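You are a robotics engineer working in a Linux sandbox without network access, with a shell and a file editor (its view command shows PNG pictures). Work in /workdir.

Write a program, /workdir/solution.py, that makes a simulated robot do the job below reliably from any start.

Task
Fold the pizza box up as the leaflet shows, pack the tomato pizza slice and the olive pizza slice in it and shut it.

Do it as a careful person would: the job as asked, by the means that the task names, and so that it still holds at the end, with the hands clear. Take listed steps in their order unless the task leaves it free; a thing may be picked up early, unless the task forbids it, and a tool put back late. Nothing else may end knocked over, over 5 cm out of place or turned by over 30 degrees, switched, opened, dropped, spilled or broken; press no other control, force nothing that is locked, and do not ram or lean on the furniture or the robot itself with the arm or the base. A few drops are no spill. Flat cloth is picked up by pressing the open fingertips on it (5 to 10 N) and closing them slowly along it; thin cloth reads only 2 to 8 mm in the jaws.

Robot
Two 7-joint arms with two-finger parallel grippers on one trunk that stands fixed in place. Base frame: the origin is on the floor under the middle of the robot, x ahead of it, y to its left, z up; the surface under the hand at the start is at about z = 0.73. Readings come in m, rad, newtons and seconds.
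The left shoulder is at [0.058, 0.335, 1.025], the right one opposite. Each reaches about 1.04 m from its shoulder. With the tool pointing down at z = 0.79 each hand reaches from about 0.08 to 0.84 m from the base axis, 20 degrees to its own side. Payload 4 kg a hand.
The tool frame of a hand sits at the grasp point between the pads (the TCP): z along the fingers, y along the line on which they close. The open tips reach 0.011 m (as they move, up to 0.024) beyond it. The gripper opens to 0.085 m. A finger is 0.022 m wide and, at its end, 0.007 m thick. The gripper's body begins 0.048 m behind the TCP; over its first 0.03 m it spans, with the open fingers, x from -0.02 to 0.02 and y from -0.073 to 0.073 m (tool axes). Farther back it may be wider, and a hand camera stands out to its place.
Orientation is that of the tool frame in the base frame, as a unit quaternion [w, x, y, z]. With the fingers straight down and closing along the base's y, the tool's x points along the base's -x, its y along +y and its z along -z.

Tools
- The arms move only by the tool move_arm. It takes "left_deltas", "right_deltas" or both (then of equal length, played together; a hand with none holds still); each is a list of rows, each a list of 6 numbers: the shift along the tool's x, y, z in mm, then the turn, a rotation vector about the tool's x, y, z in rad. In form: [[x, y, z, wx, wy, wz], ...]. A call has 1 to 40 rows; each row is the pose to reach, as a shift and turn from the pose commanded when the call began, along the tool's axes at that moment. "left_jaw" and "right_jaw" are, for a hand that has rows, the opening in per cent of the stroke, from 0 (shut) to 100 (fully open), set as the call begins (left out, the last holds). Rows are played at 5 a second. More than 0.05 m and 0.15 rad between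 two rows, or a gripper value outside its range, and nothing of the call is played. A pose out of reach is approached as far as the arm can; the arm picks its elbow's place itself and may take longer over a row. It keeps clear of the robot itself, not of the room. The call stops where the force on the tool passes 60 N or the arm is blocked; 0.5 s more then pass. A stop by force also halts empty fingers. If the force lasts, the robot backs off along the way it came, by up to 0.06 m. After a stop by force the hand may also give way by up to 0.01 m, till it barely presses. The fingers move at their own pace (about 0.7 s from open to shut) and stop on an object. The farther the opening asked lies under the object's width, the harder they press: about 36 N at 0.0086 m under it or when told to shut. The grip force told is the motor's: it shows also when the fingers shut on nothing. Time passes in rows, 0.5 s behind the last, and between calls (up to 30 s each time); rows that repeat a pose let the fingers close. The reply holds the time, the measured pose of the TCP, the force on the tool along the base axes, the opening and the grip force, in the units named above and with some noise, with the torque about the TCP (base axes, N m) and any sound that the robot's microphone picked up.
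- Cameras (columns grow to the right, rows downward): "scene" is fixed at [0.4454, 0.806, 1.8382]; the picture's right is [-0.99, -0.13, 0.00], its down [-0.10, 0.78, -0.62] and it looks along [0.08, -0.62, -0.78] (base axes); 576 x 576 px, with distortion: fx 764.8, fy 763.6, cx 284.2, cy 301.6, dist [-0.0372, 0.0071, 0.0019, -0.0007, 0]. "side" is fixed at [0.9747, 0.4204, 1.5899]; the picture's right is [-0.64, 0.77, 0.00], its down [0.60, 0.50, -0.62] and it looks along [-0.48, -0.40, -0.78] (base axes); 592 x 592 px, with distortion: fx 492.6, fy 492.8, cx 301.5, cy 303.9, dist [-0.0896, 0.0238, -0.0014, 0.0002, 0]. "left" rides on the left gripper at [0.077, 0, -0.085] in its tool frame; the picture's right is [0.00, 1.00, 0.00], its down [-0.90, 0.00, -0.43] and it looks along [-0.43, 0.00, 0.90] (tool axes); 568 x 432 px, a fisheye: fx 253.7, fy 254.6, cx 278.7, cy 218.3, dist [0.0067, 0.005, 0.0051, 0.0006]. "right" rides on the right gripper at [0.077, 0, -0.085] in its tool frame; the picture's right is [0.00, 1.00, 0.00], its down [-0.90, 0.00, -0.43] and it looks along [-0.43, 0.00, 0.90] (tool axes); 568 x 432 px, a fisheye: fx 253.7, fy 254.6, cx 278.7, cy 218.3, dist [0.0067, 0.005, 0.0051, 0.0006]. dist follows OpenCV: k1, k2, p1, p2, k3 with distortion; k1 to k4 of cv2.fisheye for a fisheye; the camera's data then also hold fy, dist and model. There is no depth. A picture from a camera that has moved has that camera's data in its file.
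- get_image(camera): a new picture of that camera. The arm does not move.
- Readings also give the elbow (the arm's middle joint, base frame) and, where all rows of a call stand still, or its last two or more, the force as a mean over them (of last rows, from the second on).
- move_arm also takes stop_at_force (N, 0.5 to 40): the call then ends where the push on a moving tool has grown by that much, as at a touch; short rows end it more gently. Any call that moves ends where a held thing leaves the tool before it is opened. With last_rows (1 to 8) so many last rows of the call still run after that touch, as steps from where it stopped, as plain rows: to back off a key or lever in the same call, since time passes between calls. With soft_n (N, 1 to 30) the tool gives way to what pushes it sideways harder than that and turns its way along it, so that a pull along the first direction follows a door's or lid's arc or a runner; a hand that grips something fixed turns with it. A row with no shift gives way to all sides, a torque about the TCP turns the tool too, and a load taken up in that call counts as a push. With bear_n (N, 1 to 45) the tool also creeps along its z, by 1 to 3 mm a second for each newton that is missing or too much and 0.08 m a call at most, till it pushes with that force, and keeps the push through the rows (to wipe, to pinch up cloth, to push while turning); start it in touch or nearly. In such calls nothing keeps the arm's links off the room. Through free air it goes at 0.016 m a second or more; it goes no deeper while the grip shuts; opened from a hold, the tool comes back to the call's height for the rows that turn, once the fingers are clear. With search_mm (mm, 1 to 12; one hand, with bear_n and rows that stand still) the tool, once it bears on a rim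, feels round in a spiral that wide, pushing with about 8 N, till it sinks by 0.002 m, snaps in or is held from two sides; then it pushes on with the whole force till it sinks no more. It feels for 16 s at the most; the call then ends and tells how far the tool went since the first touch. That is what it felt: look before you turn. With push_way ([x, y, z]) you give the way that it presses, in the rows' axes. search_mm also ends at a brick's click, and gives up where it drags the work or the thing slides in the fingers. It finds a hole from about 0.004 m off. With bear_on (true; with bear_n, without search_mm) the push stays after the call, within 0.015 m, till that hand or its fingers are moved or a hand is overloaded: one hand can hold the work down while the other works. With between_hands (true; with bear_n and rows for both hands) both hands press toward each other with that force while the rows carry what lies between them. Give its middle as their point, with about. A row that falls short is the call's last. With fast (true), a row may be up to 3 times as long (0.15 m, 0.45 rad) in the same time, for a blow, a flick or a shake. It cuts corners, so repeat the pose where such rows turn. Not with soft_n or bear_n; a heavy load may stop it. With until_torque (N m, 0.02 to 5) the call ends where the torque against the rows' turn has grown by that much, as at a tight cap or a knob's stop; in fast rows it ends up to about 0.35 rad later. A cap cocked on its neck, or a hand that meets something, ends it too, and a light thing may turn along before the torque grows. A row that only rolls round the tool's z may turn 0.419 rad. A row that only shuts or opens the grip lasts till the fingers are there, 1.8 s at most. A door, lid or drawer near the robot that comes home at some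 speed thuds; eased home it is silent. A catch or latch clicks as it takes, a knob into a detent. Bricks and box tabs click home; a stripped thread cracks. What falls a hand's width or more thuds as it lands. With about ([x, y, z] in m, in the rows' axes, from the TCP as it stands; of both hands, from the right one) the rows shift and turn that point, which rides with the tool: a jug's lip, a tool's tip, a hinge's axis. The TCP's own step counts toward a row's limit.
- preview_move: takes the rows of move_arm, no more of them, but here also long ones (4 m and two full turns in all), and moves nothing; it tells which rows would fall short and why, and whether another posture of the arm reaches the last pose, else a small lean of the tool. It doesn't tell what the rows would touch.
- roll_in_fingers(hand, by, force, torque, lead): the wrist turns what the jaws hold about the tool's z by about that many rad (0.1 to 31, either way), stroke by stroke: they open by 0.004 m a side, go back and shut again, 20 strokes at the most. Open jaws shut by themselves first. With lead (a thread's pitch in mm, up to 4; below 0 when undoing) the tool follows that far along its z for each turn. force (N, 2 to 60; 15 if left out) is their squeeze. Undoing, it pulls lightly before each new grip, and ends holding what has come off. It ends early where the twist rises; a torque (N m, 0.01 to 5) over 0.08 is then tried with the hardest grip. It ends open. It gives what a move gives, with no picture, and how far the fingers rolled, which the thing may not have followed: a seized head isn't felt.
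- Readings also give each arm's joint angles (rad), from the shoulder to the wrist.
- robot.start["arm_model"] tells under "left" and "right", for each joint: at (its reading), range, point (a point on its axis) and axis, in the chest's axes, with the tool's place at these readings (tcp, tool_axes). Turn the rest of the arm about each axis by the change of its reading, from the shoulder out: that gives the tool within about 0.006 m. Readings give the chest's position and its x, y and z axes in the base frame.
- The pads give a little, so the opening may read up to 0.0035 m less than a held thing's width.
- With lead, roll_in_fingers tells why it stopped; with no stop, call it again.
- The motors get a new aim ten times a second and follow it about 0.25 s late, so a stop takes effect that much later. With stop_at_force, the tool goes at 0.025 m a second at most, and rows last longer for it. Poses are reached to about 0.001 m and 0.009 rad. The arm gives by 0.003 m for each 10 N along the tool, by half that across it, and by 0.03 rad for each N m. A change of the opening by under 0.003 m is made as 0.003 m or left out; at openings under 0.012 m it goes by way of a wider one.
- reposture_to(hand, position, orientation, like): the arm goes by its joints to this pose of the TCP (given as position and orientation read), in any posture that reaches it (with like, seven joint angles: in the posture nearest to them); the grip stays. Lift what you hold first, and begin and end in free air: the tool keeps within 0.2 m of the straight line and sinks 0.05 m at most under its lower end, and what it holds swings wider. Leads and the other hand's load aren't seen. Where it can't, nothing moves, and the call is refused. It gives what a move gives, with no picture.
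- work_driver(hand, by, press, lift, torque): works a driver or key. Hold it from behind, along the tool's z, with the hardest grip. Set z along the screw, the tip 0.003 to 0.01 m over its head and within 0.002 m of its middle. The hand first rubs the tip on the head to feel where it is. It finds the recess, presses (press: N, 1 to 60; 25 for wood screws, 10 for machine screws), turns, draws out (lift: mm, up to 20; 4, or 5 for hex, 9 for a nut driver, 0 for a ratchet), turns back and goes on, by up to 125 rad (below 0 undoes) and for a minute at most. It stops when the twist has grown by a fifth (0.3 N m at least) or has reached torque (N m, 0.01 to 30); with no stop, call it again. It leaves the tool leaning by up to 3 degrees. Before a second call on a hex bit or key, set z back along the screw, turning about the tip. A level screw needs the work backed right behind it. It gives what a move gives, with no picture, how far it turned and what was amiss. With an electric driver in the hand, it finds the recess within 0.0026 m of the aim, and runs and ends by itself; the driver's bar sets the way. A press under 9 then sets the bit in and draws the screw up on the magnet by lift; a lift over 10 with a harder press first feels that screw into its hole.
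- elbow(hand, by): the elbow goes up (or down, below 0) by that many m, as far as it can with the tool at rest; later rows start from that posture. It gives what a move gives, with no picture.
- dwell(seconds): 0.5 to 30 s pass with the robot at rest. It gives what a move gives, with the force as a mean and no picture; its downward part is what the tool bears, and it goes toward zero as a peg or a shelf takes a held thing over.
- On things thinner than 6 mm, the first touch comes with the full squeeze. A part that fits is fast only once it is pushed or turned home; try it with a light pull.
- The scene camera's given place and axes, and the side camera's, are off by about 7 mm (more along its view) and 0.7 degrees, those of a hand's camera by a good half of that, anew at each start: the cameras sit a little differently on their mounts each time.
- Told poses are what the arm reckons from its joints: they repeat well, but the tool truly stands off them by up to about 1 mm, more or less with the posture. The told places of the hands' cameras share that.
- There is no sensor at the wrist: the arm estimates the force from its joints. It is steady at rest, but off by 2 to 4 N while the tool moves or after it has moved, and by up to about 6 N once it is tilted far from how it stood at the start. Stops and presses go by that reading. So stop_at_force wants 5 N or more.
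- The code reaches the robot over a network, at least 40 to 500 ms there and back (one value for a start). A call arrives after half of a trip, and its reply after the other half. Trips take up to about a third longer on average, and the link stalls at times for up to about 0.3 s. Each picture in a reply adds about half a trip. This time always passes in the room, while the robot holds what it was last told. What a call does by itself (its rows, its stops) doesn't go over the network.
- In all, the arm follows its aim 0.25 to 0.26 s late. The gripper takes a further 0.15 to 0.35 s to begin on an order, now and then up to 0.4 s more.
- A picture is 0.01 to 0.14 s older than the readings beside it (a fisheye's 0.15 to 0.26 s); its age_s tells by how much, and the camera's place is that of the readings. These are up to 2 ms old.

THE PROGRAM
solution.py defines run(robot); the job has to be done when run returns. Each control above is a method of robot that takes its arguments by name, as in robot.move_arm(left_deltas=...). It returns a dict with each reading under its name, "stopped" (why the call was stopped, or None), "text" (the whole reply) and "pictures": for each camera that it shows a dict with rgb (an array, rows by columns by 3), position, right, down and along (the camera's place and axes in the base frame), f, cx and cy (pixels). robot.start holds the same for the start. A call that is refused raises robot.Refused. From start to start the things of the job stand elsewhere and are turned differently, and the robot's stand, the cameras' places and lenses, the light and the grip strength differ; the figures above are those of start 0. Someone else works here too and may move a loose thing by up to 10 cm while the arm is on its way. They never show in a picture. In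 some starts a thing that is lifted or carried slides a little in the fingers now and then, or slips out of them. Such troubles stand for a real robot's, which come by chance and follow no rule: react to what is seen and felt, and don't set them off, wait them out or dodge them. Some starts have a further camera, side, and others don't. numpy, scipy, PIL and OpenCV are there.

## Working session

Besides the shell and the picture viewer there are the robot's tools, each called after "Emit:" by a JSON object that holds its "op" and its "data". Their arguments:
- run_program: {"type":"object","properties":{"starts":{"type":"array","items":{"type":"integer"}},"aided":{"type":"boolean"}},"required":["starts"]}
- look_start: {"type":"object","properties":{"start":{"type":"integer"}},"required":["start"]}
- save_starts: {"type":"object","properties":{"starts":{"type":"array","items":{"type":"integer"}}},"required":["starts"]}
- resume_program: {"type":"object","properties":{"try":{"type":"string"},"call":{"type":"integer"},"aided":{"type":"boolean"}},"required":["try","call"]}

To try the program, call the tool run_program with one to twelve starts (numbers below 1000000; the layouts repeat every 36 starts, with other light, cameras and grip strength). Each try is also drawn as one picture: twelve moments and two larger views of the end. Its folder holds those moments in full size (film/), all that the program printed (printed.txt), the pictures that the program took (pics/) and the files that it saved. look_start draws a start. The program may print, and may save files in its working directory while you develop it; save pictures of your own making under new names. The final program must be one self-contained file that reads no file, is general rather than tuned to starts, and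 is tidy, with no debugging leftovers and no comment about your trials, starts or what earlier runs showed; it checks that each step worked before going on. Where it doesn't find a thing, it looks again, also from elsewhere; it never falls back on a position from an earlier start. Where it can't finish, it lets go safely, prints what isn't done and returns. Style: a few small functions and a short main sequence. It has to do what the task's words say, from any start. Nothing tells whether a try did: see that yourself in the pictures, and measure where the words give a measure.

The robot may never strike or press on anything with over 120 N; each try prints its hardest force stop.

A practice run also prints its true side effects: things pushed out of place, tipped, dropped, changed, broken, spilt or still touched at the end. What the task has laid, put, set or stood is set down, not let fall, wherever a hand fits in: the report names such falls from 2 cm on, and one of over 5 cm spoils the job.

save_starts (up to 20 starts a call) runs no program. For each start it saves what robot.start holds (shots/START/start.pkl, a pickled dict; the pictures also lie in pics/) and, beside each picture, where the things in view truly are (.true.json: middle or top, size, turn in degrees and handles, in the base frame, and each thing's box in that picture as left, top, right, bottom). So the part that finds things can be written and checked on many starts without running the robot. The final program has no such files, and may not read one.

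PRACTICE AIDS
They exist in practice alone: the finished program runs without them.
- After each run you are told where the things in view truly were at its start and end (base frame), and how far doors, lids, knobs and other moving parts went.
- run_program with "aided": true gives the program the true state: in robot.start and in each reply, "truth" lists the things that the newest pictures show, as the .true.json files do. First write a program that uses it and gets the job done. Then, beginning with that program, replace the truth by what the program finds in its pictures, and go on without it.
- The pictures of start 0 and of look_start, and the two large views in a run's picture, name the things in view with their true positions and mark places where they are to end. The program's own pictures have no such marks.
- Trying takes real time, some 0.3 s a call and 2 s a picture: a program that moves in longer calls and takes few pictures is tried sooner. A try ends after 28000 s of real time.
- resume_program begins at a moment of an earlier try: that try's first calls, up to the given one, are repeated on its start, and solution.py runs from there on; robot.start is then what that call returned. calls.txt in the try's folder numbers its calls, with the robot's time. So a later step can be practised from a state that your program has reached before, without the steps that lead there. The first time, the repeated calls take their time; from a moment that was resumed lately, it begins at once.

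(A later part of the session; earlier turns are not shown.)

Emit:
{"op": "run_program", "data": {"starts": [55,40,89,64], "aided": true}}

```text
start 55: the program ran to its end; ended at 548 s after 357 calls; force stops 0; side effects: none; picture: runs/044_start55/film.png
truly, at the start (base frame, m): pizza box middle [0.417, -0.125, 0.731], turned 165.0 degrees; tomato pizza slice middle [0.478, 0.149, 0.751], turned -53.0 degrees; pizza box inside top [0.417, -0.126, 0.732], turned 165.0 degrees; olive pizza slice middle [0.412, 0.095, 0.752], turned -48.0 degrees; bottle pump middle [0.501, 0.47, 0.796], turned 0.0 degrees; serving board middle [0.445, 0.122, 0.737], turned -141.0 degrees; pizza box back wall middle [0.386, -0.242, 0.731], turned to 0.0 degrees (shut 90.0, open 0.0); pizza box left side middle [0.53, -0.156, 0.731], turned to -0.0 degrees (shut 90.0, open 0.0); pizza box left back ear middle [0.498, -0.271, 0.731], turned to 0.0 degrees (shut 90.0, open 0.0); palm brush middle [0.58, 0.475, 0.774], turned 90.0 degrees; pizza box leaflet middle [0.692, -0.134, 0.863], turned -86.0 degrees; pizza box right side middle [0.304, -0.094, 0.731], turned to 0.0 degrees (shut 90.0, open 0.0); pizza box right back ear middle [0.273, -0.21, 0.731], turned to 0.0 degrees (shut 90.0, open 0.0); pizza box inner wall middle [0.463, 0.046, 0.731], turned to 0.0 degrees (shut 90.0, open 0.0); pizza box front wall middle [0.449, -0.009, 0.731], turned to -0.1 degrees (shut 90.0, open 0.0); pizza box wall top middle [0.456, 0.019, 0.731], turned to 0.0 degrees (shut 90.0, open 0.0)
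truly, at the end (base frame, m): pizza box middle [0.363, -0.25, 0.731], turned 178.0 degrees; tomato pizza slice middle [0.479, 0.148, 0.75], turned -53.0 degrees; pizza box inside top [0.363, -0.251, 0.732], turned 178.0 degrees; olive pizza slice middle [0.413, 0.094, 0.75], turned -48.0 degrees; pizza box front wall middle [0.368, -0.129, 0.731], turned to 0.0 degrees (shut 90.0, open 0.0); pizza box lid middle [0.353, -0.487, 0.731], turned to -0.0 degrees (shut 90.0, open 0.0); pizza box wall top middle [0.369, -0.101, 0.731], turned to -0.0 degrees (shut 90.0, open 0.0); pizza box back wall middle [0.358, -0.37, 0.731], turned to 0.0 degrees (shut 90.0, open 0.0); pizza box inner wall middle [0.37, -0.073, 0.731], turned to -0.0 degrees (shut 90.0, open 0.0); pizza box right front ear middle [0.251, -0.123, 0.731], turned to 0.0 degrees (shut 90.0, open 0.0); pizza box right lid wing middle [0.244, -0.486, 0.731], turned to 0.1 degrees (shut 90.0, open 0.0); pizza box right back ear middle [0.241, -0.364, 0.731], turned to 0.2 degrees (shut 90.0, open 0.0); pizza box right side middle [0.246, -0.245, 0.731], turned to 0.0 degrees (shut 90.0, open 0.0); pizza box left lid wing middle [0.461, -0.496, 0.731], turned to 0.2 degrees (shut 90.0, open 0.0); pizza box lid flap middle [0.348, -0.6, 0.731], turned to 0.2 degrees (shut 90.0, open 0.0); pizza box left front ear middle [0.485, -0.133, 0.731], turned to -0.0 degrees (shut 90.0, open 0.0)
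truly, parts that move: pizza box back wall turns from 90 (shut) to 0 (open) degrees: 0 at the start, 0 to 0.1 on the way, 0 at the end; pizza box left side turns from 90 (shut) to 0 (open) degrees: -0 at the start, -0 to 0.7 on the way, 0.5 at the end; pizza box left back ear turns from 90 (shut) to 0 (open) degrees: 0 at the start, 0 to 0.8 on the way, 0.6 at the end; pizza box right side turns from 90 (shut) to 0 (open) degrees: 0 at the start, 0 to 0.2 on the way, 0 at the end; pizza box right back ear turns from 90 (shut) to 0 (open) degrees: 0 at the start, 0 to 0.3 on the way, 0.2 at the end; pizza box inner wall turns from 90 (shut) to 0 (open) degrees: 0 at the start, -0.1 to 0 on the way, -0 at the end; pizza box front wall turns from 90 (shut) to 0 (open) degrees: -0.1 at the start, -0.1 to 0.1 on the way, 0 at the end; pizza box wall top turns from 90 (shut) to 0 (open) degrees: 0 at the start, 0 to 0 on the way, -0 at the end

start 40: the program ran to its end; ended at 398 s after 178 calls; force stops 0; side effects: none; picture: runs/044_start40/film.png
truly, at the start (base frame, m): pizza box middle [0.367, -0.083, 0.731], turned 180.0 degrees; tomato pizza slice middle [0.317, 0.289, 0.75], turned 62.0 degrees; pizza box inside top [0.367, -0.084, 0.732], turned 180.0 degrees; olive pizza slice middle [0.394, 0.251, 0.75], turned 67.0 degrees; bottle pump middle [0.501, 0.57, 0.796], turned 0.0 degrees; pizza box front wall middle [0.368, 0.038, 0.731], turned to -0.0 degrees (shut 90.0, open 0.0); palm brush middle [0.58, 0.575, 0.774], turned 90.0 degrees; pizza box wall top middle [0.368, 0.066, 0.731], turned to -0.0 degrees (shut 90.0, open 0.0); pizza box left side middle [0.484, -0.084, 0.731], turned to 0.0 degrees (shut 90.0, open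 0.0); pizza box right side middle [0.25, -0.082, 0.731], turned to 0.0 degrees (shut 90.0, open 0.0); serving board middle [0.355, 0.27, 0.736], turned -26.0 degrees; pizza box left front ear middle [0.485, 0.038, 0.731], turned to -0.0 degrees (shut 90.0, open 0.0); pizza box inner wall middle [0.369, 0.094, 0.731], turned to -0.0 degrees (shut 90.0, open 0.0); pizza box right front ear middle [0.252, 0.039, 0.731], turned to -0.0 degrees (shut 90.0, open 0.0); pizza box back wall middle [0.366, -0.204, 0.731], turned to -0.0 degrees (shut 90.0, open 0.0); pizza box left back ear middle [0.483, -0.204, 0.731], turned to 0.0 degrees (shut 90.0, open 0.0)
truly, at the end (base frame, m): pizza box middle [0.354, -0.106, 0.731], turned 178.0 degrees; tomato pizza slice middle [0.317, 0.289, 0.75], turned 62.0 degrees; pizza box inside top [0.354, -0.107, 0.732], turned 178.0 degrees; olive pizza slice middle [0.394, 0.251, 0.75], turned 67.0 degrees; pizza box inner wall middle [0.358, 0.0, 0.788], turned to 72.1 degrees (shut 90.0, open 0.0); pizza box wall top middle [0.358, 0.022, 0.774], turned to 29.5 degrees (shut 90.0, open 0.0); pizza box right front ear middle [0.295, -0.01, 0.757], turned to 87.3 degrees (shut 90.0, open 0.0); pizza box front wall middle [0.358, 0.005, 0.751], turned to 50.6 degrees (shut 90.0, open 0.0); pizza box left front ear middle [0.419, -0.015, 0.757], turned to 87.9 degrees (shut 90.0, open 0.0); pizza box right back ear middle [0.287, -0.2, 0.757], turned to 81.4 degrees (shut 90.0, open 0.0); pizza box lid middle [0.345, -0.344, 0.731], turned to 0.1 degrees (shut 90.0, open 0.0); pizza box right side middle [0.263, -0.103, 0.757], turned to 89.3 degrees (shut 90.0, open 0.0); pizza box back wall middle [0.349, -0.227, 0.731], turned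 to -0.2 degrees (shut 90.0, open 0.0); pizza box left back ear middle [0.414, -0.204, 0.757], turned to 82.8 degrees (shut 90.0, open 0.0); pizza box right lid wing middle [0.237, -0.344, 0.731], turned to 0.1 degrees (shut 90.0, open 0.0); pizza box left side middle [0.445, -0.109, 0.757], turned to 89.9 degrees (shut 90.0, open 0.0)
truly, parts that move: pizza box front wall turns from 90 (shut) to 0 (open) degrees: -0 at the start, -0.1 to 91.7 on the way, 50.6 at the end; pizza box wall top turns from 90 (shut) to 0 (open) degrees: -0 at the start, -0 to 56.2 on the way, 29.5 at the end; pizza box left side turns from 90 (shut) to 0 (open) degrees: 0 at the start, 0 to 149.9 on the way, 89.9 at the end; pizza box right side turns from 90 (shut) to 0 (open) degrees: 0 at the start, 0 to 149.7 on the way, 89.3 at the end; pizza box left front ear turns from 90 (shut) to 0 (open) degrees: -0 at the start, -27.7 to 152.8 on the way, 87.9 at the end; pizza box inner wall turns from 90 (shut) to 0 (open) degrees: -0 at the start, -0 to 125.8 on the way, 72.1 at the end; pizza box right front ear turns from 90 (shut) to 0 (open) degrees: -0 at the start, -27.7 to 152.2 on the way, 87.3 at the end; pizza box back wall turns from 90 (shut) to 0 (open) degrees: -0 at the start, -0.4 to 0.4 on the way, -0.2 at the end

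start 89: the program ran to its end; ended at 222 s after 116 calls; force stops 0; side effects: none; picture: runs/044_start89/film.png
truly, at the start (base frame, m): pizza box middle [0.572, -0.018, 0.731], turned -153.0 degrees; tomato pizza slice middle [0.582, 0.353, 0.75], turned 4.0 degrees; pizza box inside top [0.572, -0.019, 0.732], turned -153.0 degrees; olive pizza slice middle [0.591, 0.268, 0.75], turned 9.0 degrees; serving board middle [0.586, 0.31, 0.736], turned -84.0 degrees; bottle pump middle [0.651, 0.62, 0.796], turned 0.0 degrees; pizza box right back ear middle [0.522, -0.178, 0.731], turned to 0.0 degrees (shut 90.0, open 0.0); pizza box right side middle [0.467, -0.072, 0.731], turned to 0.0 degrees (shut 90.0, open 0.0); pizza box back wall middle [0.627, -0.126, 0.731], turned to -0.0 degrees (shut 90.0, open 0.0); pizza box right lid wing middle [0.585, -0.283, 0.731], turned to 0.0 degrees (shut 90.0, open 0.0); pizza box lid middle [0.68, -0.23, 0.731], turned to 0.0 degrees (shut 90.0, open 0.0); pizza box inner wall middle [0.491, 0.139, 0.731], turned to -0.0 degrees (shut 90.0, open 0.0); pizza box right front ear middle [0.412, 0.037, 0.731], turned to -0.0 degrees (shut 90.0, open 0.0); pizza box left back ear middle [0.73, -0.072, 0.731], turned to 0.0 degrees (shut 90.0, open 0.0); palm brush middle [0.73, 0.625, 0.774], turned 90.0 degrees; pizza box front wall middle [0.517, 0.089, 0.731], turned to -0.0 degrees (shut 90.0, open 0.0)
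truly, at the end (base frame, m): pizza box middle [0.502, -0.054, 0.731], turned 179.0 degrees; tomato pizza slice middle [0.582, 0.353, 0.75], turned 4.0 degrees; pizza box inside top [0.502, -0.055, 0.732], turned 179.0 degrees; olive pizza slice middle [0.591, 0.268, 0.75], turned 9.0 degrees; pizza box right front ear middle [0.439, 0.044, 0.759], turned to 81.1 degrees (shut 90.0, open 0.0); pizza box front wall middle [0.504, 0.067, 0.731], turned to 0.0 degrees (shut 90.0, open 0.0); pizza box right back ear middle [0.435, -0.15, 0.759], turned to 78.7 degrees (shut 90.0, open 0.0); pizza box right side middle [0.409, -0.053, 0.757], turned to 85.5 degrees (shut 90.0, open 0.0); pizza box lid middle [0.499, -0.291, 0.731], turned to -0.2 degrees (shut 90.0, open 0.0); pizza box wall top middle [0.504, 0.095, 0.731], turned to 0.0 degrees (shut 90.0, open 0.0); pizza box left front ear middle [0.604, 0.066, 0.756], turned to -12.5 degrees (shut 90.0, open 0.0); pizza box inner wall middle [0.504, 0.123, 0.731], turned to 0.0 degrees (shut 90.0, open 0.0); pizza box back wall middle [0.5, -0.174, 0.731], turned to 0.1 degrees (shut 90.0, open 0.0); pizza box left back ear middle [0.567, -0.151, 0.76], turned to 81.1 degrees (shut 90.0, open 0.0); pizza box right lid wing middle [0.391, -0.294, 0.731], turned to 0.2 degrees (shut 90.0, open 0.0); pizza box left side middle [0.596, -0.055, 0.757], turned to 83.5 degrees (shut 90.0, open 0.0)
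truly, parts that move: pizza box right back ear turns from 90 (shut) to 0 (open) degrees: 0 at the start, -27.7 to 142.7 on the way, 78.7 at the end; pizza box right side turns from 90 (shut) to 0 (open) degrees: 0 at the start, 0 to 149.8 on the way, 85.5 at the end; pizza box back wall turns from 90 (shut) to 0 (open) degrees: -0 at the start, -0.3 to 0.2 on the way, 0.1 at the end; pizza box right lid wing turns from 90 (shut) to 0 (open) degrees: 0 at the start, -0.1 to 0.2 on the way, 0.2 at the end; pizza box lid turns from 90 (shut) to 0 (open) degrees: 0 at the start, -0.2 to 0.3 on the way, -0.2 at the end; pizza box inner wall turns from 90 (shut) to 0 (open) degrees: -0 at the start, -0 to -0 on the way, 0 at the end; pizza box right front ear turns from 90 (shut) to 0 (open) degrees: -0 at the start, -27.7 to 149.7 on the way, 81.1 at the end; pizza box left back ear turns from 90 (shut) to 0 (open) degrees: 0 at the start, -27.7 to 150.2 on the way, 81.1 at the end

start 64: the program ran to its end; ended at 179 s after 94 calls; force stops 0; side effects: none; picture: runs/044_start64/film.png
truly, at the start (base frame, m): pizza box middle [0.401, -0.299, 0.731], turned -173.0 degrees; tomato pizza slice middle [0.401, 0.097, 0.75], turned 55.0 degrees; pizza box inside top [0.401, -0.3, 0.732], turned -173.0 degrees; olive pizza slice middle [0.473, 0.05, 0.75], turned 60.0 degrees; pizza box left back ear middle [0.532, -0.403, 0.731], turned to 0.0 degrees (shut 90.0, open 0.0); pizza box back wall middle [0.416, -0.418, 0.731], turned to -0.0 degrees (shut 90.0, open 0.0); pizza box left side middle [0.517, -0.284, 0.731], turned to 0.0 degrees (shut 90.0, open 0.0); pizza box leaflet middle [0.724, -0.328, 0.863], turned -103.0 degrees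; serving board middle [0.437, 0.073, 0.736], turned -33.0 degrees; pizza box left lid wing middle [0.539, -0.524, 0.731], turned to 0.0 degrees (shut 90.0, open 0.0); pizza box lid middle [0.431, -0.534, 0.731], turned to 0.0 degrees (shut 90.0, open 0.0); pizza box inner wall middle [0.378, -0.123, 0.731], turned to -0.0 degrees (shut 90.0, open 0.0); pizza box right back ear middle [0.3, -0.433, 0.731], turned to 0.0 degrees (shut 90.0, open 0.0); pizza box wall top middle [0.382, -0.151, 0.731], turned to -0.0 degrees (shut 90.0, open 0.0); pizza box right side middle [0.285, -0.314, 0.731], turned to 0.0 degrees (shut 90.0, open 0.0); pizza box left front ear middle [0.501, -0.163, 0.731], turned to -0.0 degrees (shut 90.0, open 0.0)
truly, at the end (base frame, m): pizza box middle [0.4, -0.308, 0.731], turned -180.0 degrees; tomato pizza slice middle [0.401, 0.097, 0.75], turned 55.0 degrees; pizza box inside top [0.4, -0.309, 0.732], turned -180.0 degrees; olive pizza slice middle [0.473, 0.05, 0.75], turned 60.0 degrees; pizza box right back ear middle [0.304, -0.428, 0.756], turned to -9.7 degrees (shut 90.0, open 0.0); pizza box back wall middle [0.401, -0.429, 0.731], turned to 0.0 degrees (shut 90.0, open 0.0); pizza box left back ear middle [0.467, -0.403, 0.759], turned to 84.3 degrees (shut 90.0, open 0.0); pizza box right front ear middle [0.302, -0.188, 0.757], turned to -9.7 degrees (shut 90.0, open 0.0); pizza box lid middle [0.402, -0.546, 0.731], turned to -0.0 degrees (shut 90.0, open 0.0); pizza box front wall middle [0.399, -0.187, 0.731], turned to 0.2 degrees (shut 90.0, open 0.0); pizza box right lid wing middle [0.293, -0.551, 0.731], turned to 0.2 degrees (shut 90.0, open 0.0); pizza box right side middle [0.308, -0.309, 0.757], turned to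 87.3 degrees (shut 90.0, open 0.0); pizza box wall top middle [0.399, -0.159, 0.731], turned to -0.0 degrees (shut 90.0, open 0.0); pizza box left front ear middle [0.499, -0.187, 0.756], turned to -12.6 degrees (shut 90.0, open 0.0); pizza box inner wall middle [0.398, -0.131, 0.731], turned to -0.0 degrees (shut 90.0, open 0.0); pizza box left side middle [0.493, -0.307, 0.757], turned to 84.5 degrees (shut 90.0, open 0.0)
truly, parts that move: pizza box left back ear turns from 90 (shut) to 0 (open) degrees: 0 at the start, -27.7 to 155.7 on the way, 84.3 at the end; pizza box back wall turns from 90 (shut) to 0 (open) degrees: -0 at the start, -0 to 0.1 on the way, 0 at the end; pizza box left side turns from 90 (shut) to 0 (open) degrees: 0 at the start, 0 to 150 on the way, 84.5 at the end; pizza box left lid wing turns from 90 (shut) to 0 (open) degrees: 0 at the start, 0 to 0.2 on the way, 0.1 at the end; pizza box lid turns from 90 (shut) to 0 (open) degrees: 0 at the start, -0.1 to 0 on the way, -0 at the end; pizza box inner wall turns from 90 (shut) to 0 (open) degrees: -0 at the start, -0 to -0 on the way, -0 at the end; pizza box right back ear turns from 90 (shut) to 0 (open) degrees: 0 at the start, -23.3 to 0.2 on the way, -9.7 at the end; pizza box wall top turns from 90 (shut) to 0 (open) degrees: -0 at the start, -0 to -0 on the way, -0 at the end
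```

```bash
cd /workdir; sed -n 9,40p runs/044_start55/log.txt | cut -c1-200; echo ======; grep -v '^ ' runs/044_start64/log.txt | tail -22 | cut -c1-330; echo ======; grep -v '^ ' runs/044_start89/log.txt | tail -22 | cut -c1-330
```

```text
-  edge 178.0 board 10.614582924077439 {'left': array([ 0.6,  3.3, -0.6,  0.1, -0.2, -0.1]), 'right': array([-0.9,  0.7, -1.9, -0.2,  0. ,  0.3])}
#STEP laying out the blank call 9 t25
 10 t30 pull_from_under.travel l F[-2, -2, 2] w0/28.4 j7=0.3 r F[-1, 1, 2] w0/24.9 j7=0.0  
 11 t32 lay_out.pull_from_under l F[-2, -1, 1] w0/28.3 j7=0.3 r F[0, 2, 2] w0/25.7 j7=0.1  
 12 t33 lay_out.pull_from_under l F[-1, -2, 8] w0/25.1 j7=0.3 r F[-5, -1, 24] w0/25.1 j7=0.1  
 13 t37 lay_out.pull_from_under l F[0, -1, 5] w0/25.2 j7=0.3 r F[-2, 9, 22] w0/25.4 j7=0.3 box[422, -226, 731, 162, 0] 
 14 t39 look.lift l F[0, 1, 0] w0/28.3 j7=0.3 r F[-2, 2, 1] w0/25.1 j7=0.3  
 15 t42 look.travel l F[2, 0, 0] w0/28.0 j7=-0.8 r F[0, 0, 0] w0/25.1 j7=-0.1  
-17 see lr [ 422.2 -229.2  161.9] err [ 1.  -1.2 -0.2] 391/397 
 18 t45 drag.travel l F[-1, 0, 0] w0/28.1 j7=-0.8 r F[-2, 1, 2] w0/25.7 j7=0.6  
 19 t47 lay_out.drag l F[-1, -1, -1] w0/27.8 j7=-0.8 r F[-1, 1, 2] w0/25.3 j7=0.6  
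 20 t48 lay_out.drag l F[0, 1, 8] w0/27.6 j7=-0.8 r F[-1, 1, 13] w0/25.0 j7=0.6  
 21 t52 lay_out.drag l F[2, 3, 5] w0/28.2 j7=-1.0 r F[0, 4, 11] w0/25.7 j7=0.6 box[397, -243, 731, 168, 0] 
 22 t53 look.lift l F[-2, 0, -1] w0/28.4 j7=-1.0 r F[-1, 0, 0] w0/25.1 j7=0.6  
 23 t56 look.travel l F[0, 0, 1] w0/28.1 j7=-0.9 r F[-1, 0, 2] w0/25.6 j7=0.2  
-25 see lr [ 397.2 -243.   168.2] err [ 0.9 -0.1  0.1] 372/386 
 26 t59 drag.travel l F[0, 0, 1] w0/27.8 j7=-0.9 r F[-1, 0, 2] w0/25.4 j7=0.6  
 27 t60 lay_out.drag l F[-1, 1, 1] w0/28.3 j7=-0.8 r F[0, 0, 2] w0/25.2 j7=0.6  
 28 t62 lay_out.drag l F[-1, 2, 7] w0/27.7 j7=-0.8 r F[-1, 1, 11] w0/25.8 j7=0.6  
 29 t65 lay_out.drag l F[3, 1, 4] w0/28.4 j7=-0.9 r F[-4, 5, 13] w0/25.3 j7=0.6 box[392, -246, 731, 170, 0] 
 30 t66 look.lift l F[-1, 0, -1] w0/28.0 j7=-1.0 r F[-1, 1, 0] w0/25.7 j7=0.6  
 31 t68 look.travel l F[1, -1, -1] w0/27.5 j7=-1.0 r F[-2, 0, 1] w0/25.3 j7=0.3  
-33 see lr [ 392.6 -245.8  169.8] err [ 1.   0.1 -0.1] 398/408 
 34 t71 drag.travel l F[-1, -3, 1] w0/28.2 j7=-0.8 r F[1, 0, 3] w0/25.3 j7=0.6  
 35 t73 lay_out.drag l F[-1, -1, 1] w0/28.0 j7=-0.8 r F[0, 1, 3] w0/25.7 j7=0.6  
 36 t74 lay_out.drag l F[-1, 2, 8] w0/28.0 j7=-0.8 r F[-2, 1, 13] w0/25.2 j7=0.6  
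 37 t77 lay_out.drag l F[3, -2, 5] w0/29.0 j7=-0.9 r F[-4, 4, 14] w0/25.7 j7=0.6  
 38 t78 look.lift l F[-1, 0, 0] w0/28.3 j7=-0.9 r F[-1, 1, 0] w0/25.2 j7=0.6  
 39 t80 look.travel l F[1, 0, 0] w0/28.2 j7=-1.0 r F[0, 0, 1] w0/25.2 j7=0.3  
-41 see lr [ 391.7 -246.7  170.3] err [ 1.2 -0.2 -0.1] 390/403 
 42 t83 drag.travel l F[0, 0, 2] w0/27.9 j7=-0.8 r F[-1, 1, 3] w0/25.4 j7=0.6  
 43 t85 lay_out.drag l F[0, 0, 1] w0/28.1 j7=-0.8 r F[1, 1, 2] w0/25.4 j7=0.6  
======
-48 see lr [ 401.  -305.1  181.8] err [ 0.  -1.8  0. ] 344/363 nside 89/88 
#STEP the far side call 48 t91
-50 see r [ 401.2 -303.7  182.2] err [ 0.2 -0.5  0.3] 98/99 
-65 see lr [ 399.5 -307.6  181.4] err [-0.7 -1.8 -0. ] 271/317 fside 88/89 
#STEP the far back ear call 65 t136
-67 see r [ 401.8 -307.7  181.2] err [ 1.6 -1.9 -0.2] 124/134 
-76 see lr [ 399.9 -310.   180.4] err [-0.1 -1.8 -0.2] 284/330 fbear 97/84 
#STEP the near back ear call 76 t155
!77 t159 hold.travel l F[1, 0, 1] w0/20.1 j7=-1.2 r F[2, 2, 2] w0/21.8 j7=0.9  ['left hand out of reach, approached as far as the arm can: row 6 (row 6: joint 4 at its end (1 is at the shoulder); short by 0.031 m and 0.0 rad)']
!78 t160 hold.travel l F[1, -1, 2] w0/19.8 j7=-1.2 r F[0, 2, 2] w0/22.0 j7=0.9  ['left hand out of reach, approached as far as the arm can: row 1 (row 1: joint 4 at its end (1 is at the shoulder); short by 0.016 m and 0.0 rad)']
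the near back ear: the left hand cannot reach
-82 see lr [ 400.1 -309.6  180.5] err [ 0.1 -1.4 -0.1] 321/340 nbear 0/-10 
!83 t167 hold.travel l F[2, 0, 1] w0/19.7 j7=-1.2 r F[1, 2, 0] w0/21.8 j7=0.8  ['left hand out of reach, approached as far as the arm can: row 6 (row 6: joint 4 at its end (1 is at the shoulder); short by 0.031 m and 0.0 rad)']
!84 t168 hold.travel l F[2, 0, 0] w0/20.3 j7=-1.2 r F[2, 1, 0] w0/21.3 j7=0.8  ['left hand out of reach, approached as far as the arm can: row 1 (row 1: joint 4 at its end (1 is at the shoulder); short by 0.016 m and 0.0 rad)']
the near back ear: the left hand cannot reach
-88 see lr [ 399.9 -308.8  180.4] err [-0.1 -0.6 -0.2] 297/313 nbear 0/-10 
!89 t174 hold.travel l F[0, -1, 2] w0/19.7 j7=-1.2 r F[-1, 3, 0] w0/21.7 j7=0.6  ['left hand out of reach, approached as far as the arm can: row 6 (row 6: joint 4 at its end (1 is at the shoulder); short by 0.031 m and 0.0 rad)']
!90 t176 hold.travel l F[1, 0, 2] w0/19.8 j7=-1.2 r F[2, 2, 0] w0/21.2 j7=0.6  ['left hand out of reach, approached as far as the arm can: row 1 (row 1: joint 4 at its end (1 is at the shoulder); short by 0.036 m and 0.0 rad)']
the near back ear: the left hand cannot reach
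-94 see lr [ 400.  -309.2  180.4] err [-0.  -1.1 -0.2] 272/284 nbear 0/-10 
Not done: the near back ear did not work
#END call 94 t178 {'fwall': 0, 'wtop': 0, 'iwall': 0, 'bwall': 0, 'lid': 0, 'flap': 0, 'nside': 87, 'nwing': 0, 'nbear': -10, 'nfear': -10, 'fside': 84, 'fwing': 0, 'fbear': 84, 'ffear': -13}
======
*35 see l [504.9 -51.7 181.7] err [ 4.9 -0.9 -0.2] 86/91 
-51 see lr [505.1 -51.5 181.1] err [ 1.1 -0.8 -0.2] 316/352 nside 89/89 
#STEP the far side call 51 t98
-53 see r [502.3 -53.  181.2] err [-1.7 -2.2 -0.1] 88/91 
-71 see lr [501.7 -54.2 179.1] err [ 0.7 -1.  -0.3] 283/309 fside 88/89 
#STEP the far back ear call 71 t150
-73 see r [502.  -54.2 178.4] err [ 1.  -1.1 -1. ] 65/67 
-82 see lr [502.  -54.4 179.1] err [ 0.2 -0.8 -0. ] 300/326 fbear 87/81 
#STEP the near back ear call 82 t170
*84 see l [509.7 -54.7 178.7] err [ 7.9 -1.1 -0.4] 30/30 
-93 see lr [502.5 -54.2 179. ] err [ 0.7 -0.5 -0.2] 321/355 nbear 83/79 
#STEP the near front ear call 93 t191
-95 see l [502.5 -54.2 179. ] err [ 0.7 -0.5 -0.2] 0/0 
the near front ear: the box is not seen
-99 see lr [502.6 -54.5 179. ] err [ 0.8 -0.8 -0.2] 322/355 nfear 542/-12 
-101 see l [502.6 -54.5 179. ] err [ 0.8 -0.8 -0.2] 0/0 
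the near front ear: the box is not seen
-105 see lr [502.7 -54.2 179. ] err [ 0.9 -0.4 -0.2] 310/345 nfear 36/-12 
-107 see l [503.4 -53.5 178.9] err [ 1.6  0.3 -0.3] 82/86 
-116 see lr [502.9 -54.5 179.1] err [ 0.9 -0.7 -0.3] 315/349 nfear -90/81 
Not done: the near front ear did not work
#END call 116 t222 {'fwall': 0, 'wtop': 0, 'iwall': 0, 'bwall': 0, 'lid': 0, 'flap': 0, 'nside': 86, 'nwing': 0, 'nbear': 79, 'nfear': 81, 'fside': 84, 'fwing': 0, 'fbear': 81, 'ffear': -12}
```

```bash
cd /workdir; awk '/#STEP the far back ear/{f=1} f' runs/044_start40/log.txt | cut -c1-200
```

```text
#STEP the far back ear call 53 t131
 54 t135 hold.travel l F[1, 1, 1] w0/24.1 j7=-0.0 r F[0, -1, 0] w0/21.5 j7=-0.4  
*55 see r [358.4 -99.7 177.3] err [ 3.6 -1.1 -0.6] 102/123 
 56 t137 fold_ear.hold l F[0, 0, 0] w0/24.1 j7=0.0  
 57 t139 hold.bear l F[-2, 6, 30] w0/24.0 j7=0.1  
 58 t140 fold_ear.sweep r F[-1, 1, 0] w0/21.7 j7=-0.5  
 59 t146 fold_ear.sweep r F[-2, 0, 0] w0/21.8 j7=-0.7 fside=85 fbear=152 
 60 t148 fold_ear.sweep r F[1, 0, 0] w0/21.7 j7=-0.7 fbear=83 
 61 t150 look.lift l F[0, 1, 0] w0/23.5 j7=-0.0 r F[0, 0, 0] w0/21.9 j7=-0.7  
 62 t152 look.travel l F[-1, 1, 1] w0/23.4 j7=-0.9 r F[-2, 0, 0] w0/21.9 j7=-0.1  
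-64 see lr [ 354.8 -100.3  177.8] err [-0.2 -1.4 -0. ] 336/350 fbear 88/83 
#STEP the near back ear call 64 t152
 65 t156 hold.travel l F[-1, 1, 1] w0/23.7 j7=-1.3 r F[-1, -1, 1] w0/21.7 j7=0.9  
-66 see l [ 354.6 -101.1  177.7] err [-0.4 -2.1 -0.1] 87/91 
 67 t158 fold_ear.hold r F[-1, 1, 0] w0/22.1 j7=1.0  
 68 t160 hold.bear r F[-4, -3, 28] w0/21.4 j7=1.1  
 69 t162 fold_ear.sweep l F[-1, 1, 1] w0/23.8 j7=-1.3  
 70 t168 fold_ear.sweep l F[0, 1, 0] w0/23.8 j7=-1.1 nside=84 nbear=150 
 71 t170 fold_ear.sweep l F[0, 1, 1] w0/23.9 j7=-1.1 nbear=82 
 72 t171 look.lift l F[-1, 1, 1] w0/24.0 j7=-1.1 r F[-1, 0, 0] w0/21.9 j7=0.8  
 73 t174 look.travel l F[0, 0, 1] w0/24.3 j7=-0.9 r F[0, 1, -2] w0/21.6 j7=-0.1  
-75 see lr [ 355.  -100.1  177.8] err [-0.  -1.1 -0. ] 353/366 nbear 81/82 
#STEP the near front ear call 75 t174
 76 t178 hold.travel l F[1, 1, 1] w0/23.8 j7=-1.1 r F[-1, -2, 0] w0/21.6 j7=0.7  
-77 see l [353.8 -99.7 177.7] err [-1.2 -0.7 -0.1] 64/70 
 78 t180 fold_ear.hold r F[0, -1, 1] w0/21.6 j7=0.9  
 79 t182 hold.bear r F[1, -2, 28] w0/21.3 j7=0.9  
 80 t183 fold_ear.sweep l F[-1, 1, 1] w0/23.7 j7=-1.1  
 81 t189 fold_ear.sweep l F[0, 1, 1] w0/23.6 j7=-1.0 nfear=152 
 82 t191 fold_ear.sweep l F[-1, 1, 0] w0/23.7 j7=-1.0 nfear=83 
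 83 t193 look.lift l F[0, 1, 0] w0/23.7 j7=-1.0 r F[0, 0, 0] w0/21.8 j7=0.6  
 84 t195 look.travel l F[0, 1, 1] w0/23.9 j7=-0.9 r F[-1, 1, -1] w0/21.6 j7=-0.1  
-86 see lr [ 354.7 -100.9  177.8] err [-0.1 -1.5 -0. ] 356/369 nfear 81/83 
#STEP the far front ear call 86 t195
 87 t198 hold.travel l F[-1, 1, 1] w0/23.6 j7=-0.6 r F[-1, -2, 0] w0/22.0 j7=0.7  
-88 see l [ 353.3 -101.2  177.8] err [-1.5 -1.8 -0. ] 68/70 fside 64/85 
 89 t201 fold_ear.hold r F[0, 0, 1] w0/21.7 j7=0.9  
 90 t203 hold.bear r F[0, -4, 29] w0/21.6 j7=0.9  
 91 t204 fold_ear.sweep l F[0, 0, 1] w0/23.5 j7=-0.7  
 92 t210 fold_ear.sweep l F[0, 1, 2] w0/23.8 j7=-0.8 ffear=153 
 93 t212 fold_ear.sweep l F[-1, 1, 0] w0/23.8 j7=-0.9 ffear=84 
 94 t214 look.lift l F[0, 2, 0] w0/24.0 j7=-0.9 r F[1, 0, 0] w0/22.0 j7=0.6  
 95 t216 look.travel l F[0, 1, 0] w0/23.8 j7=-0.9 r F[-1, 1, 0] w0/21.9 j7=-0.1  
-97 see lr [ 354.6 -100.5  177.8] err [-0.2 -1.1 -0. ] 359/373 fside 445/85 ffear -98/84 
 98 t219 hold.travel l F[-1, 2, 1] w0/23.9 j7=-0.6 r F[-2, -2, 0] w0/21.7 j7=0.7  
-99 see l [ 354.1 -100.7  177.7] err [-0.7 -1.3 -0.1] 73/78 fside 425/85 
 100 t222 fold_ear.hold r F[-2, -1, 0] w0/22.0 j7=0.9  
 101 t224 hold.bear r F[-1, -4, 30] w0/21.2 j7=0.9  
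 102 t225 fold_ear.sweep l F[-1, 2, 1] w0/23.4 j7=-0.6  
 103 t231 fold_ear.sweep l F[-1, 1, 0] w0/24.0 j7=-0.8 ffear=153 
 104 t233 fold_ear.sweep l F[-1, 1, 1] w0/24.1 j7=-0.9 ffear=88 
 105 t234 look.lift l F[0, 1, 1] w0/24.2 j7=-0.8 r F[-2, -1, 0] w0/21.5 j7=0.6  
 106 t237 look.travel l F[-1, 1, 0] w0/23.4 j7=-0.9 r F[-1, 1, -1] w0/22.0 j7=-0.1  
-108 see lr [ 354.2 -100.6  177.8] err [-0.4 -1.  -0. ] 374/389 fside 444/84 ffear 80/88 
#STEP the front wall call 108 t237
 109 t242 hold.travel l F[0, 2, 0] w0/24.0 j7=0.8 r F[-1, -1, 0] w0/21.6 j7=0.7  
-110 see l [ 354.5 -100.9  177.9] err [-0.1 -1.3  0.1] 93/93 fside 444/84 
 111 t244 raise_front.hold r F[-1, -1, 0] w0/22.4 j7=0.9  
 112 t246 hold.bear r F[-1, -4, 30] w0/22.0 j7=0.9  
 113 t248 seat.go l F[0, 2, 1] w0/24.0 j7=0.7  
 114 t250 seat.go l F[2, 16, 7] w0/20.1 j7=0.6  
 115 t253 rise.go l F[0, 16, 3] w0/19.9 j7=0.6 wtop=10 iwall=11 
 116 t254 seat.go l F[-1, 1, 0] w0/24.1 j7=0.7 wtop=0 iwall=0 
 117 t255 seat.go l F[1, 16, 7] w0/20.0 j7=0.6  
 118 t259 rise.go l F[0, 4, 1] w0/19.6 j7=0.6 fwall=24 wtop=24 iwall=23 
 119 t263 raise_front.go l F[0, 2, 1] w0/19.9 j7=0.5 fwall=91 wtop=35 nfear=98 ffear=97 
 120 t272 raise_front.wait l F[1, 2, 1] w0/19.8 j7=0.5  
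 121 t276 raise_front.go l F[-1, 0, 1] w0/23.6 j7=0.7 fwall=51 wtop=18 iwall=11 nfear=84 ffear=88 
 122 t278 look.lift l F[-1, 1, 0] w0/23.9 j7=0.7 r F[0, -1, -2] w0/21.5 j7=0.6  
 123 t282 look.travel l F[-1, 2, 0] w0/23.4 j7=-0.9 r F[-1, 1, 0] w0/21.6 j7=-0.1  
-125 see lr [ 353.8 -101.   178. ] err [-0.4 -1.2  0. ] 362/381 fwall 49/51 fside 444/83 
#STEP the inner wall call 125 t282
 126 t286 hold.travel l F[-1, 0, -1] w0/24.2 j7=0.7 r F[-1, -2, 1] w0/21.5 j7=0.7  
-127 see l [ 355.6 -100.3  177.6] err [ 1.4 -0.5 -0.4] 75/76 fside 445/83 
 128 t289 lock_front.hold r F[-1, -2, 1] w0/21.6 j7=0.9  
 129 t291 hold.bear r F[-2, -4, 28] w0/21.7 j7=0.9  
 130 t293 _run_code.lock_front l F[1, 1, 0] w36/0.0 j7=0.8  
 131 t301 _run_code.lock_front l F[-2, 10, 25] w44/15.4 j7=-0.5 fwall=92 wtop=21 iwall=75 nfear=104 ffear=104 
 132 t303 _run_code.lock_front l F[2, 4, 11] w41/6.5 j7=-0.4 wtop=34 iwall=64 nfear=92 
 133 t304 _run_code.lock_front l F[1, 3, 9] w42/5.5 j7=-0.4 fwall=89 wtop=45 ffear=90 
 134 t307 _run_code.lock_front l F[0, -3, 4] w42/3.1 j7=-0.4 nfear=89 
 135 t315 lock_front.grip l F[0, 2, 5] w40/5.3 j7=-0.4 iwall=60 
!136 t316 lock_front.lift l F[0, 2, 2] w27/0.0 j7=-0.4 fwall=86 wtop=30 iwall=41 ['stopped in row 3 (left hand): the held thing left the tool; the commanded pose is now the measured one']
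 137 t317 lock_front.lift l F[0, 1, 1] w24/0.0 j7=-0.5 fwall=79 
 138 t319 _run_code.lock_front l F[0, 0, 3] w0/23.9 j7=-0.4 fwall=59 wtop=44 iwall=64 nfear=86 
 139 t321 lock_front.bear l F[-5, 3, 30] w0/20.2 j7=-0.4 iwall=70 nside=90 nfear=90 fside=90 
the inner wall: the tabs have not clicked
 140 t323 look.lift l F[-1, 2, 2] w0/23.8 j7=-0.5 r F[-1, 0, 1] w0/21.9 j7=0.6 wtop=27 iwall=39 box[354, -107, 731, 178, 0] 
 141 t325 look.travel l F[0, 2, 1] w0/23.8 j7=-0.7 r F[-1, 1, -1] w0/21.7 j7=-0.1 fwall=52 
-143 see lr [ 353.7 -107.6  178. ] err [-0.1 -0.9  0. ] 443/460 fwall 52/52 wtop 43/26 iwall 20/37 fside 450/90 
 144 t329 hold.travel l F[-1, -1, 0] w0/23.7 j7=1.2 r F[-1, -2, 1] w0/21.9 j7=0.7  
-145 see l [ 355.5 -106.7  177.6] err [ 1.7  0.1 -0.4] 87/99 fwall 98/52 iwall 13/37 fside 452/90 
 146 t332 lock_front.hold r F[0, -1, 0] w0/22.0 j7=0.9  
 147 t334 hold.bear r F[-2, -4, 30] w0/21.8 j7=0.9  
 148 t336 _run_code.lock_front l F[1, 1, 0] w36/0.0 j7=1.6  
 149 t343 _run_code.lock_front l F[0, 2, 4] w36/0.9 j7=-0.4 fwall=90 wtop=54 iwall=76 
 150 t345 _run_code.lock_front l F[-1, 2, 5] w26/0.9 j7=-0.4 iwall=94 
!151 t346 _run_code.lock_front l F[0, 2, 4] w21/1.9 j7=-0.3 iwall=108 ['stopped in row 4 (left hand): the held thing left the tool; the commanded pose is now the measured one']
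 152 t347 _run_code.lock_front l F[-2, 3, 2] w21/1.4 j7=-0.3  
 153 t350 _run_code.lock_front l F[0, 4, 2] w6/30.0 j7=-0.3 iwall=125 
 154 t352 lock_front.grip l F[-1, 0, 2] w24/0.2 j7=-0.3 wtop=47 iwall=117 
 155 t354 lock_front.lift l F[0, 1, 1] w24/0.1 j7=-0.4 fwall=53 wtop=30 iwall=68 nfear=87 
 156 t356 _run_code.lock_front l F[1, 0, 1] w0/23.3 j7=-0.4 wtop=33 iwall=82 
 157 t357 lock_front.bear l F[-6, 5, 30] w0/19.9 j7=-0.4 iwall=85 nfear=92 ffear=92 
the inner wall: the tabs have not clicked
 158 t359 look.lift l F[0, 1, 1] w0/23.0 j7=-0.4 r F[-1, 0, 0] w0/22.0 j7=0.7 wtop=30 iwall=68 nfear=87 ffear=88 
 159 t361 look.travel l F[-1, 0, 0] w0/23.3 j7=-0.6 r F[0, 1, 0] w0/22.2 j7=-0.1  
-161 see lr [ 353.7 -107.5  178. ] err [-0.1 -1.1  0.2] 307/321 fwall 79/50 iwall 16/68 fside 450/90 
 162 t366 hold.travel l F[0, 0, 0] w0/23.7 j7=1.3 r F[-2, 0, 1] w0/21.9 j7=0.7  
-163 see l [ 355.5 -106.2  177.6] err [ 1.7  0.2 -0.2] 83/86 fwall 91/50 iwall 17/68 fside 452/90 
 164 t368 lock_front.hold r F[0, -1, 2] w0/22.0 j7=0.9  
 165 t370 hold.bear r F[-1, -3, 28] w0/21.1 j7=0.9  
 166 t372 _run_code.lock_front l F[0, 1, 1] w36/0.1 j7=1.6  
 167 t379 _run_code.lock_front l F[0, 2, 3] w36/1.1 j7=-0.3 fwall=90 wtop=38 iwall=92 nfear=90 
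 168 t381 _run_code.lock_front l F[1, 0, 2] w27/0.3 j7=-0.3 wtop=43 iwall=106 
 169 t383 _run_code.lock_front l F[0, 0, 2] w21/0.3 j7=-0.3 wtop=46 iwall=116 
 170 t385 _run_code.lock_front l F[-2, 2, 1] w6/30.1 j7=-0.3 wtop=54 iwall=126 
 171 t388 lock_front.grip l F[0, 0, 2] w24/0.4 j7=-0.3 wtop=46 iwall=119 
 172 t390 lock_front.lift l F[0, 1, 0] w24/0.1 j7=-0.4 fwall=53 wtop=30 iwall=72 nfear=87 
 173 t391 _run_code.lock_front l F[1, 1, 2] w0/23.0 j7=-0.3 iwall=83 
 174 t393 lock_front.bear l F[-5, 5, 31] w0/20.0 j7=-0.3 wtop=33 iwall=86 nfear=92 ffear=92 
the inner wall: the tabs have not clicked
 175 t395 look.lift l F[0, 0, 1] w0/23.1 j7=-0.4 r F[-2, -1, -1] w0/21.9 j7=0.7 wtop=30 iwall=72 nfear=87 ffear=88 
 176 t397 look.travel l F[0, 1, 1] w0/23.0 j7=-0.6 r F[-1, -1, 1] w0/21.7 j7=-0.1  
-178 see lr [ 353.6 -106.9  178. ] err [-0.2 -0.8  0. ] 295/315 fwall 85/51 iwall 8/72 fside 450/90 
Not done: the inner wall did not work
#END call 178 t397 {'fwall': 51, 'wtop': 30, 'iwall': 72, 'bwall': 0, 'lid': 0, 'flap': 0, 'nside': 89, 'nwing': 0, 'nbear': 81, 'nfear': 87, 'fside': 90, 'fwing': 0, 'fbear': 83, 'ffear': 88}
```

```bash
cd /workdir; grep -l -i click runs/*/log.txt runs/*/printed.txt 2>/dev/null; for r in 021 022 023 024 025 026; do echo "=== $r"; ls runs/${r}_start4 | tr '\n' ' '; awk '/^def run/{f=1} f' runs/${r}_start4/solution.py | head -24 | cut -c1-220; done
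```

```text
runs/029_start4/log.txt
runs/044_start40/log.txt
=== 021
calls.txt film film.png log.txt pics printed.txt solution.py def run(robot):
    b=Bot(robot)
    try: main(b)
    except Halt: print('HALT')
    look(b); ang(b,'end')
def twist(R):
    "swing vector and camera azimuth (deg) of a tool orientation"
    z=R[:,2]; ax=np.cross(VERT,z); n=np.linalg.norm(ax)
    sw=ax/n*np.arctan2(n,z@VERT) if n>1e-9 else ax
    x=Rot.from_rotvec(-sw).apply(R[:,0]); return sw,np.degrees(np.arctan2(x[1],x[0]))
def turn_path(h,a,c,n=6):
    lo={'right':-150,'left':150}[h]
    (s0,a0),(s1,a1)=twist(a[1]),twist(c[1]); a0=(a0-lo)%360+lo; a1=(a1-lo)%360+lo
    return [(a[0]+(c[0]-a[0])*t,Rot.from_rotvec(s0+(s1-s0)*t).as_matrix()@rot(UP,a0+(a1-a0)*t-180)@DOWN) for t in np.arange(1,n+1)/n]
def travel(b,**to):
    b.move(**{h:turn_path(h,b.cmd[h],p) for h,p in to.items()},log=False,w=0.7)
def drag(b,f,g,h,cam,n=8):
    x=hdir(cam)
    travel(b,**{h:f.tip((0,0,90),x=x,w=85)})
    press(b,f,h,(0,0),VERT,x,n,85,up=40)
    p,R=b.cmd[h]; D=g.R@f.R.T
    b.move(**{h:(g.c+D@(p-f.c),D@R)},v=0.06,w=0.3,opt=dict(bear_n=n),hold=2)
    lift(b,h,0.1)
X=(-1,0,0)
=== 022
calls.txt film film.png log.txt pics printed.txt solution.py def run(robot):
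    b=Bot(robot)
    try: main(b)
    except Halt: print('HALT')
    look(b); ang(b,'end')
def twist(R):
    "swing vector and camera azimuth (deg) of a tool orientation"
    z=R[:,2]; ax=np.cross(VERT,z); n=np.linalg.norm(ax)
    sw=ax/n*np.arctan2(n,z@VERT) if n>1e-9 else ax
    x=Rot.from_rotvec(-sw).apply(R[:,0]); return sw,np.degrees(np.arctan2(x[1],x[0]))
def turn_path(h,a,c,n=6):
    lo={'right':-150,'left':150}[h]
    (s0,a0),(s1,a1)=twist(a[1]),twist(c[1]); a0=(a0-lo)%360+lo; a1=(a1-lo)%360+lo
    return [(a[0]+(c[0]-a[0])*t,Rot.from_rotvec(s0+(s1-s0)*t).as_matrix()@rot(UP,a0+(a1-a0)*t-180)@DOWN) for t in np.arange(1,n+1)/n]
def travel(b,**to):
    b.move(**{h:turn_path(h,b.cmd[h],p) for h,p in to.items()},log=False,w=0.7)
def drag(b,f,g,h,cam,n=8):
    x=hdir(cam)
    travel(b,**{h:f.tip((0,0,90),x=x,w=85)})
    press(b,f,h,(0,0),VERT,x,n,85,up=40)
    p,R=b.cmd[h]; D=g.R@f.R.T
    b.move(**{h:(g.c+D@(p-f.c),D@R)},v=0.06,w=0.3,opt=dict(bear_n=n),hold=2)
    lift(b,h,0.1)
X=(-1,0,0)
=== 023
calls.txt film film.png log.txt pics printed.txt solution.py def run(robot):
    b=Bot(robot)
    try: main(b)
    except Halt: print('HALT')
    look(b); ang(b,'end')
def twist(R):
    "swing vector and camera azimuth (deg) of a tool orientation"
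    z=R[:,2]; ax=np.cross(VERT,z); n=np.linalg.norm(ax)
    sw=ax/n*np.arctan2(n,z@VERT) if n>1e-9 else ax
    x=Rot.from_rotvec(-sw).apply(R[:,0]); return sw,np.degrees(np.arctan2(x[1],x[0]))
def turn_path(h,a,c,n=6):
    lo={'right':-150,'left':150}[h]
    (s0,a0),(s1,a1)=twist(a[1]),twist(c[1]); a0=(a0-lo)%360+lo; a1=(a1-lo)%360+lo
    return [(a[0]+(c[0]-a[0])*t,Rot.from_rotvec(s0+(s1-s0)*t).as_matrix()@rot(UP,a0+(a1-a0)*t-180)@DOWN) for t in np.arange(1,n+1)/n]
def travel(b,**to):
    b.move(**{h:turn_path(h,b.cmd[h],p) for h,p in to.items()},log=False,w=0.7)
def drag(b,f,g,h,cam,n=8):
    x=hdir(cam)
    travel(b,**{h:f.tip((0,0,90),x=x,w=85)})
    press(b,f,h,(0,0),VERT,x,n,85,up=40)
    p,R=b.cmd[h]; D=g.R@f.R.T
    b.move(**{h:(g.c+D@(p-f.c),D@R)},v=0.06,w=0.3,opt=dict(bear_n=n),hold=2)
    lift(b,h,0.1)
X=(-1,0,0)
=== 024
calls.txt film film.png log.txt pics printed.txt solution.py def run(robot):
    b=Bot(robot)
    try: main(b)
    except Halt: print('HALT')
    look(b); ang(b,'end')
def twist(R):
    "swing vector and camera azimuth (deg) of a tool orientation"
    z=R[:,2]; ax=np.cross(VERT,z); n=np.linalg.norm(ax)
    sw=ax/n*np.arctan2(n,z@VERT) if n>1e-9 else ax
    x=Rot.from_rotvec(-sw).apply(R[:,0]); return sw,np.degrees(np.arctan2(x[1],x[0]))
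def turn_path(h,a,c,n=6):
    lo={'right':-150,'left':150}[h]
    (s0,a0),(s1,a1)=twist(a[1]),twist(c[1]); a0=(a0-lo)%360+lo; a1=(a1-lo)%360+lo
    return [(a[0]+(c[0]-a[0])*t,Rot.from_rotvec(s0+(s1-s0)*t).as_matrix()@rot(UP,a0+(a1-a0)*t-180)@DOWN) for t in np.arange(1,n+1)/n]
def travel(b,**to):
    b.move(**{h:turn_path(h,b.cmd[h],p) for h,p in to.items()},log=False,w=0.7)
def drag(b,f,g,h,cam,n=8):
    x=hdir(cam)
    travel(b,**{h:f.tip((0,0,90),x=x,w=85)})
    press(b,f,h,(0,0),VERT,x,n,85,up=40)
    p,R=b.cmd[h]; D=g.R@f.R.T
    b.move(**{h:(g.c+D@(p-f.c),D@R)},v=0.06,w=0.3,opt=dict(bear_n=n),hold=2)
    lift(b,h,0.1)
X=(-1,0,0)
=== 025
calls.txt film film.png log.txt pics printed.txt solution.py def run(robot):
    b=Bot(robot)
    try: main(b)
    except Halt: print('HALT')
    look(b); ang(b,'end')
def twist(R):
    "swing vector and camera azimuth (deg) of a tool orientation"
    z=R[:,2]; ax=np.cross(VERT,z); n=np.linalg.norm(ax)
    sw=ax/n*np.arctan2(n,z@VERT) if n>1e-9 else ax
    x=Rot.from_rotvec(-sw).apply(R[:,0]); return sw,np.degrees(np.arctan2(x[1],x[0]))
def turn_path(h,a,c,n=6):
    lo={'right':-150,'left':150}[h]
    (s0,a0),(s1,a1)=twist(a[1]),twist(c[1]); a0=(a0-lo)%360+lo; a1=(a1-lo)%360+lo
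    return [(a[0]+(c[0]-a[0])*t,Rot.from_rotvec(s0+(s1-s0)*t).as_matrix()@rot(UP,a0+(a1-a0)*t-180)@DOWN) for t in np.arange(1,n+1)/n]
def travel(b,**to):
    b.move(**{h:turn_path(h,b.cmd[h],p) for h,p in to.items()},log=False,w=0.7)
def drag(b,f,g,h,cam,n=8):
    x=hdir(cam)
    travel(b,**{h:f.tip((0,0,90),x=x,w=85)})
    press(b,f,h,(0,0),VERT,x,n,85,up=40)
    p,R=b.cmd[h]; D=g.R@f.R.T
    b.move(**{h:(g.c+D@(p-f.c),D@R)},v=0.06,w=0.3,opt=dict(bear_n=n),hold=2)
    lift(b,h,0.1)
X=(-1,0,0)
=== 026
calls.txt film film.png log.txt pics printed.txt solution.py def run(robot):
    b=Bot(robot)
    try: main(b)
    except Halt: print('HALT')
    look(b); ang(b,'end')
def twist(R):
    "swing vector and camera azimuth (deg) of a tool orientation"
    z=R[:,2]; ax=np.cross(VERT,z); n=np.linalg.norm(ax)
    sw=ax/n*np.arctan2(n,z@VERT) if n>1e-9 else ax
    x=Rot.from_rotvec(-sw).apply(R[:,0]); return sw,np.degrees(np.arctan2(x[1],x[0]))
def turn_path(h,a,c,n=6):
    lo={'right':-150,'left':150}[h]
    (s0,a0),(s1,a1)=twist(a[1]),twist(c[1]); a0=(a0-lo)%360+lo; a1=(a1-lo)%360+lo
    return [(a[0]+(c[0]-a[0])*t,Rot.from_rotvec(s0+(s1-s0)*t).as_matrix()@rot(UP,a0+(a1-a0)*t-180)@DOWN) for t in np.arange(1,n+1)/n]
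def travel(b,**to):
    b.move(**{h:turn_path(h,b.cmd[h],p) for h,p in to.items()},log=False,w=0.7)
def drag(b,f,g,h,cam,n=8):
    x=hdir(cam)
    travel(b,**{h:f.tip((0,0,90),x=x,w=85)})
    press(b,f,h,(0,0),VERT,x,n,85,up=40)
    p,R=b.cmd[h]; D=g.R@f.R.T
    b.move(**{h:(g.c+D@(p-f.c),D@R)},v=0.06,w=0.3,opt=dict(bear_n=n),hold=2)
    lift(b,h,0.1)
X=(-1,0,0)
```

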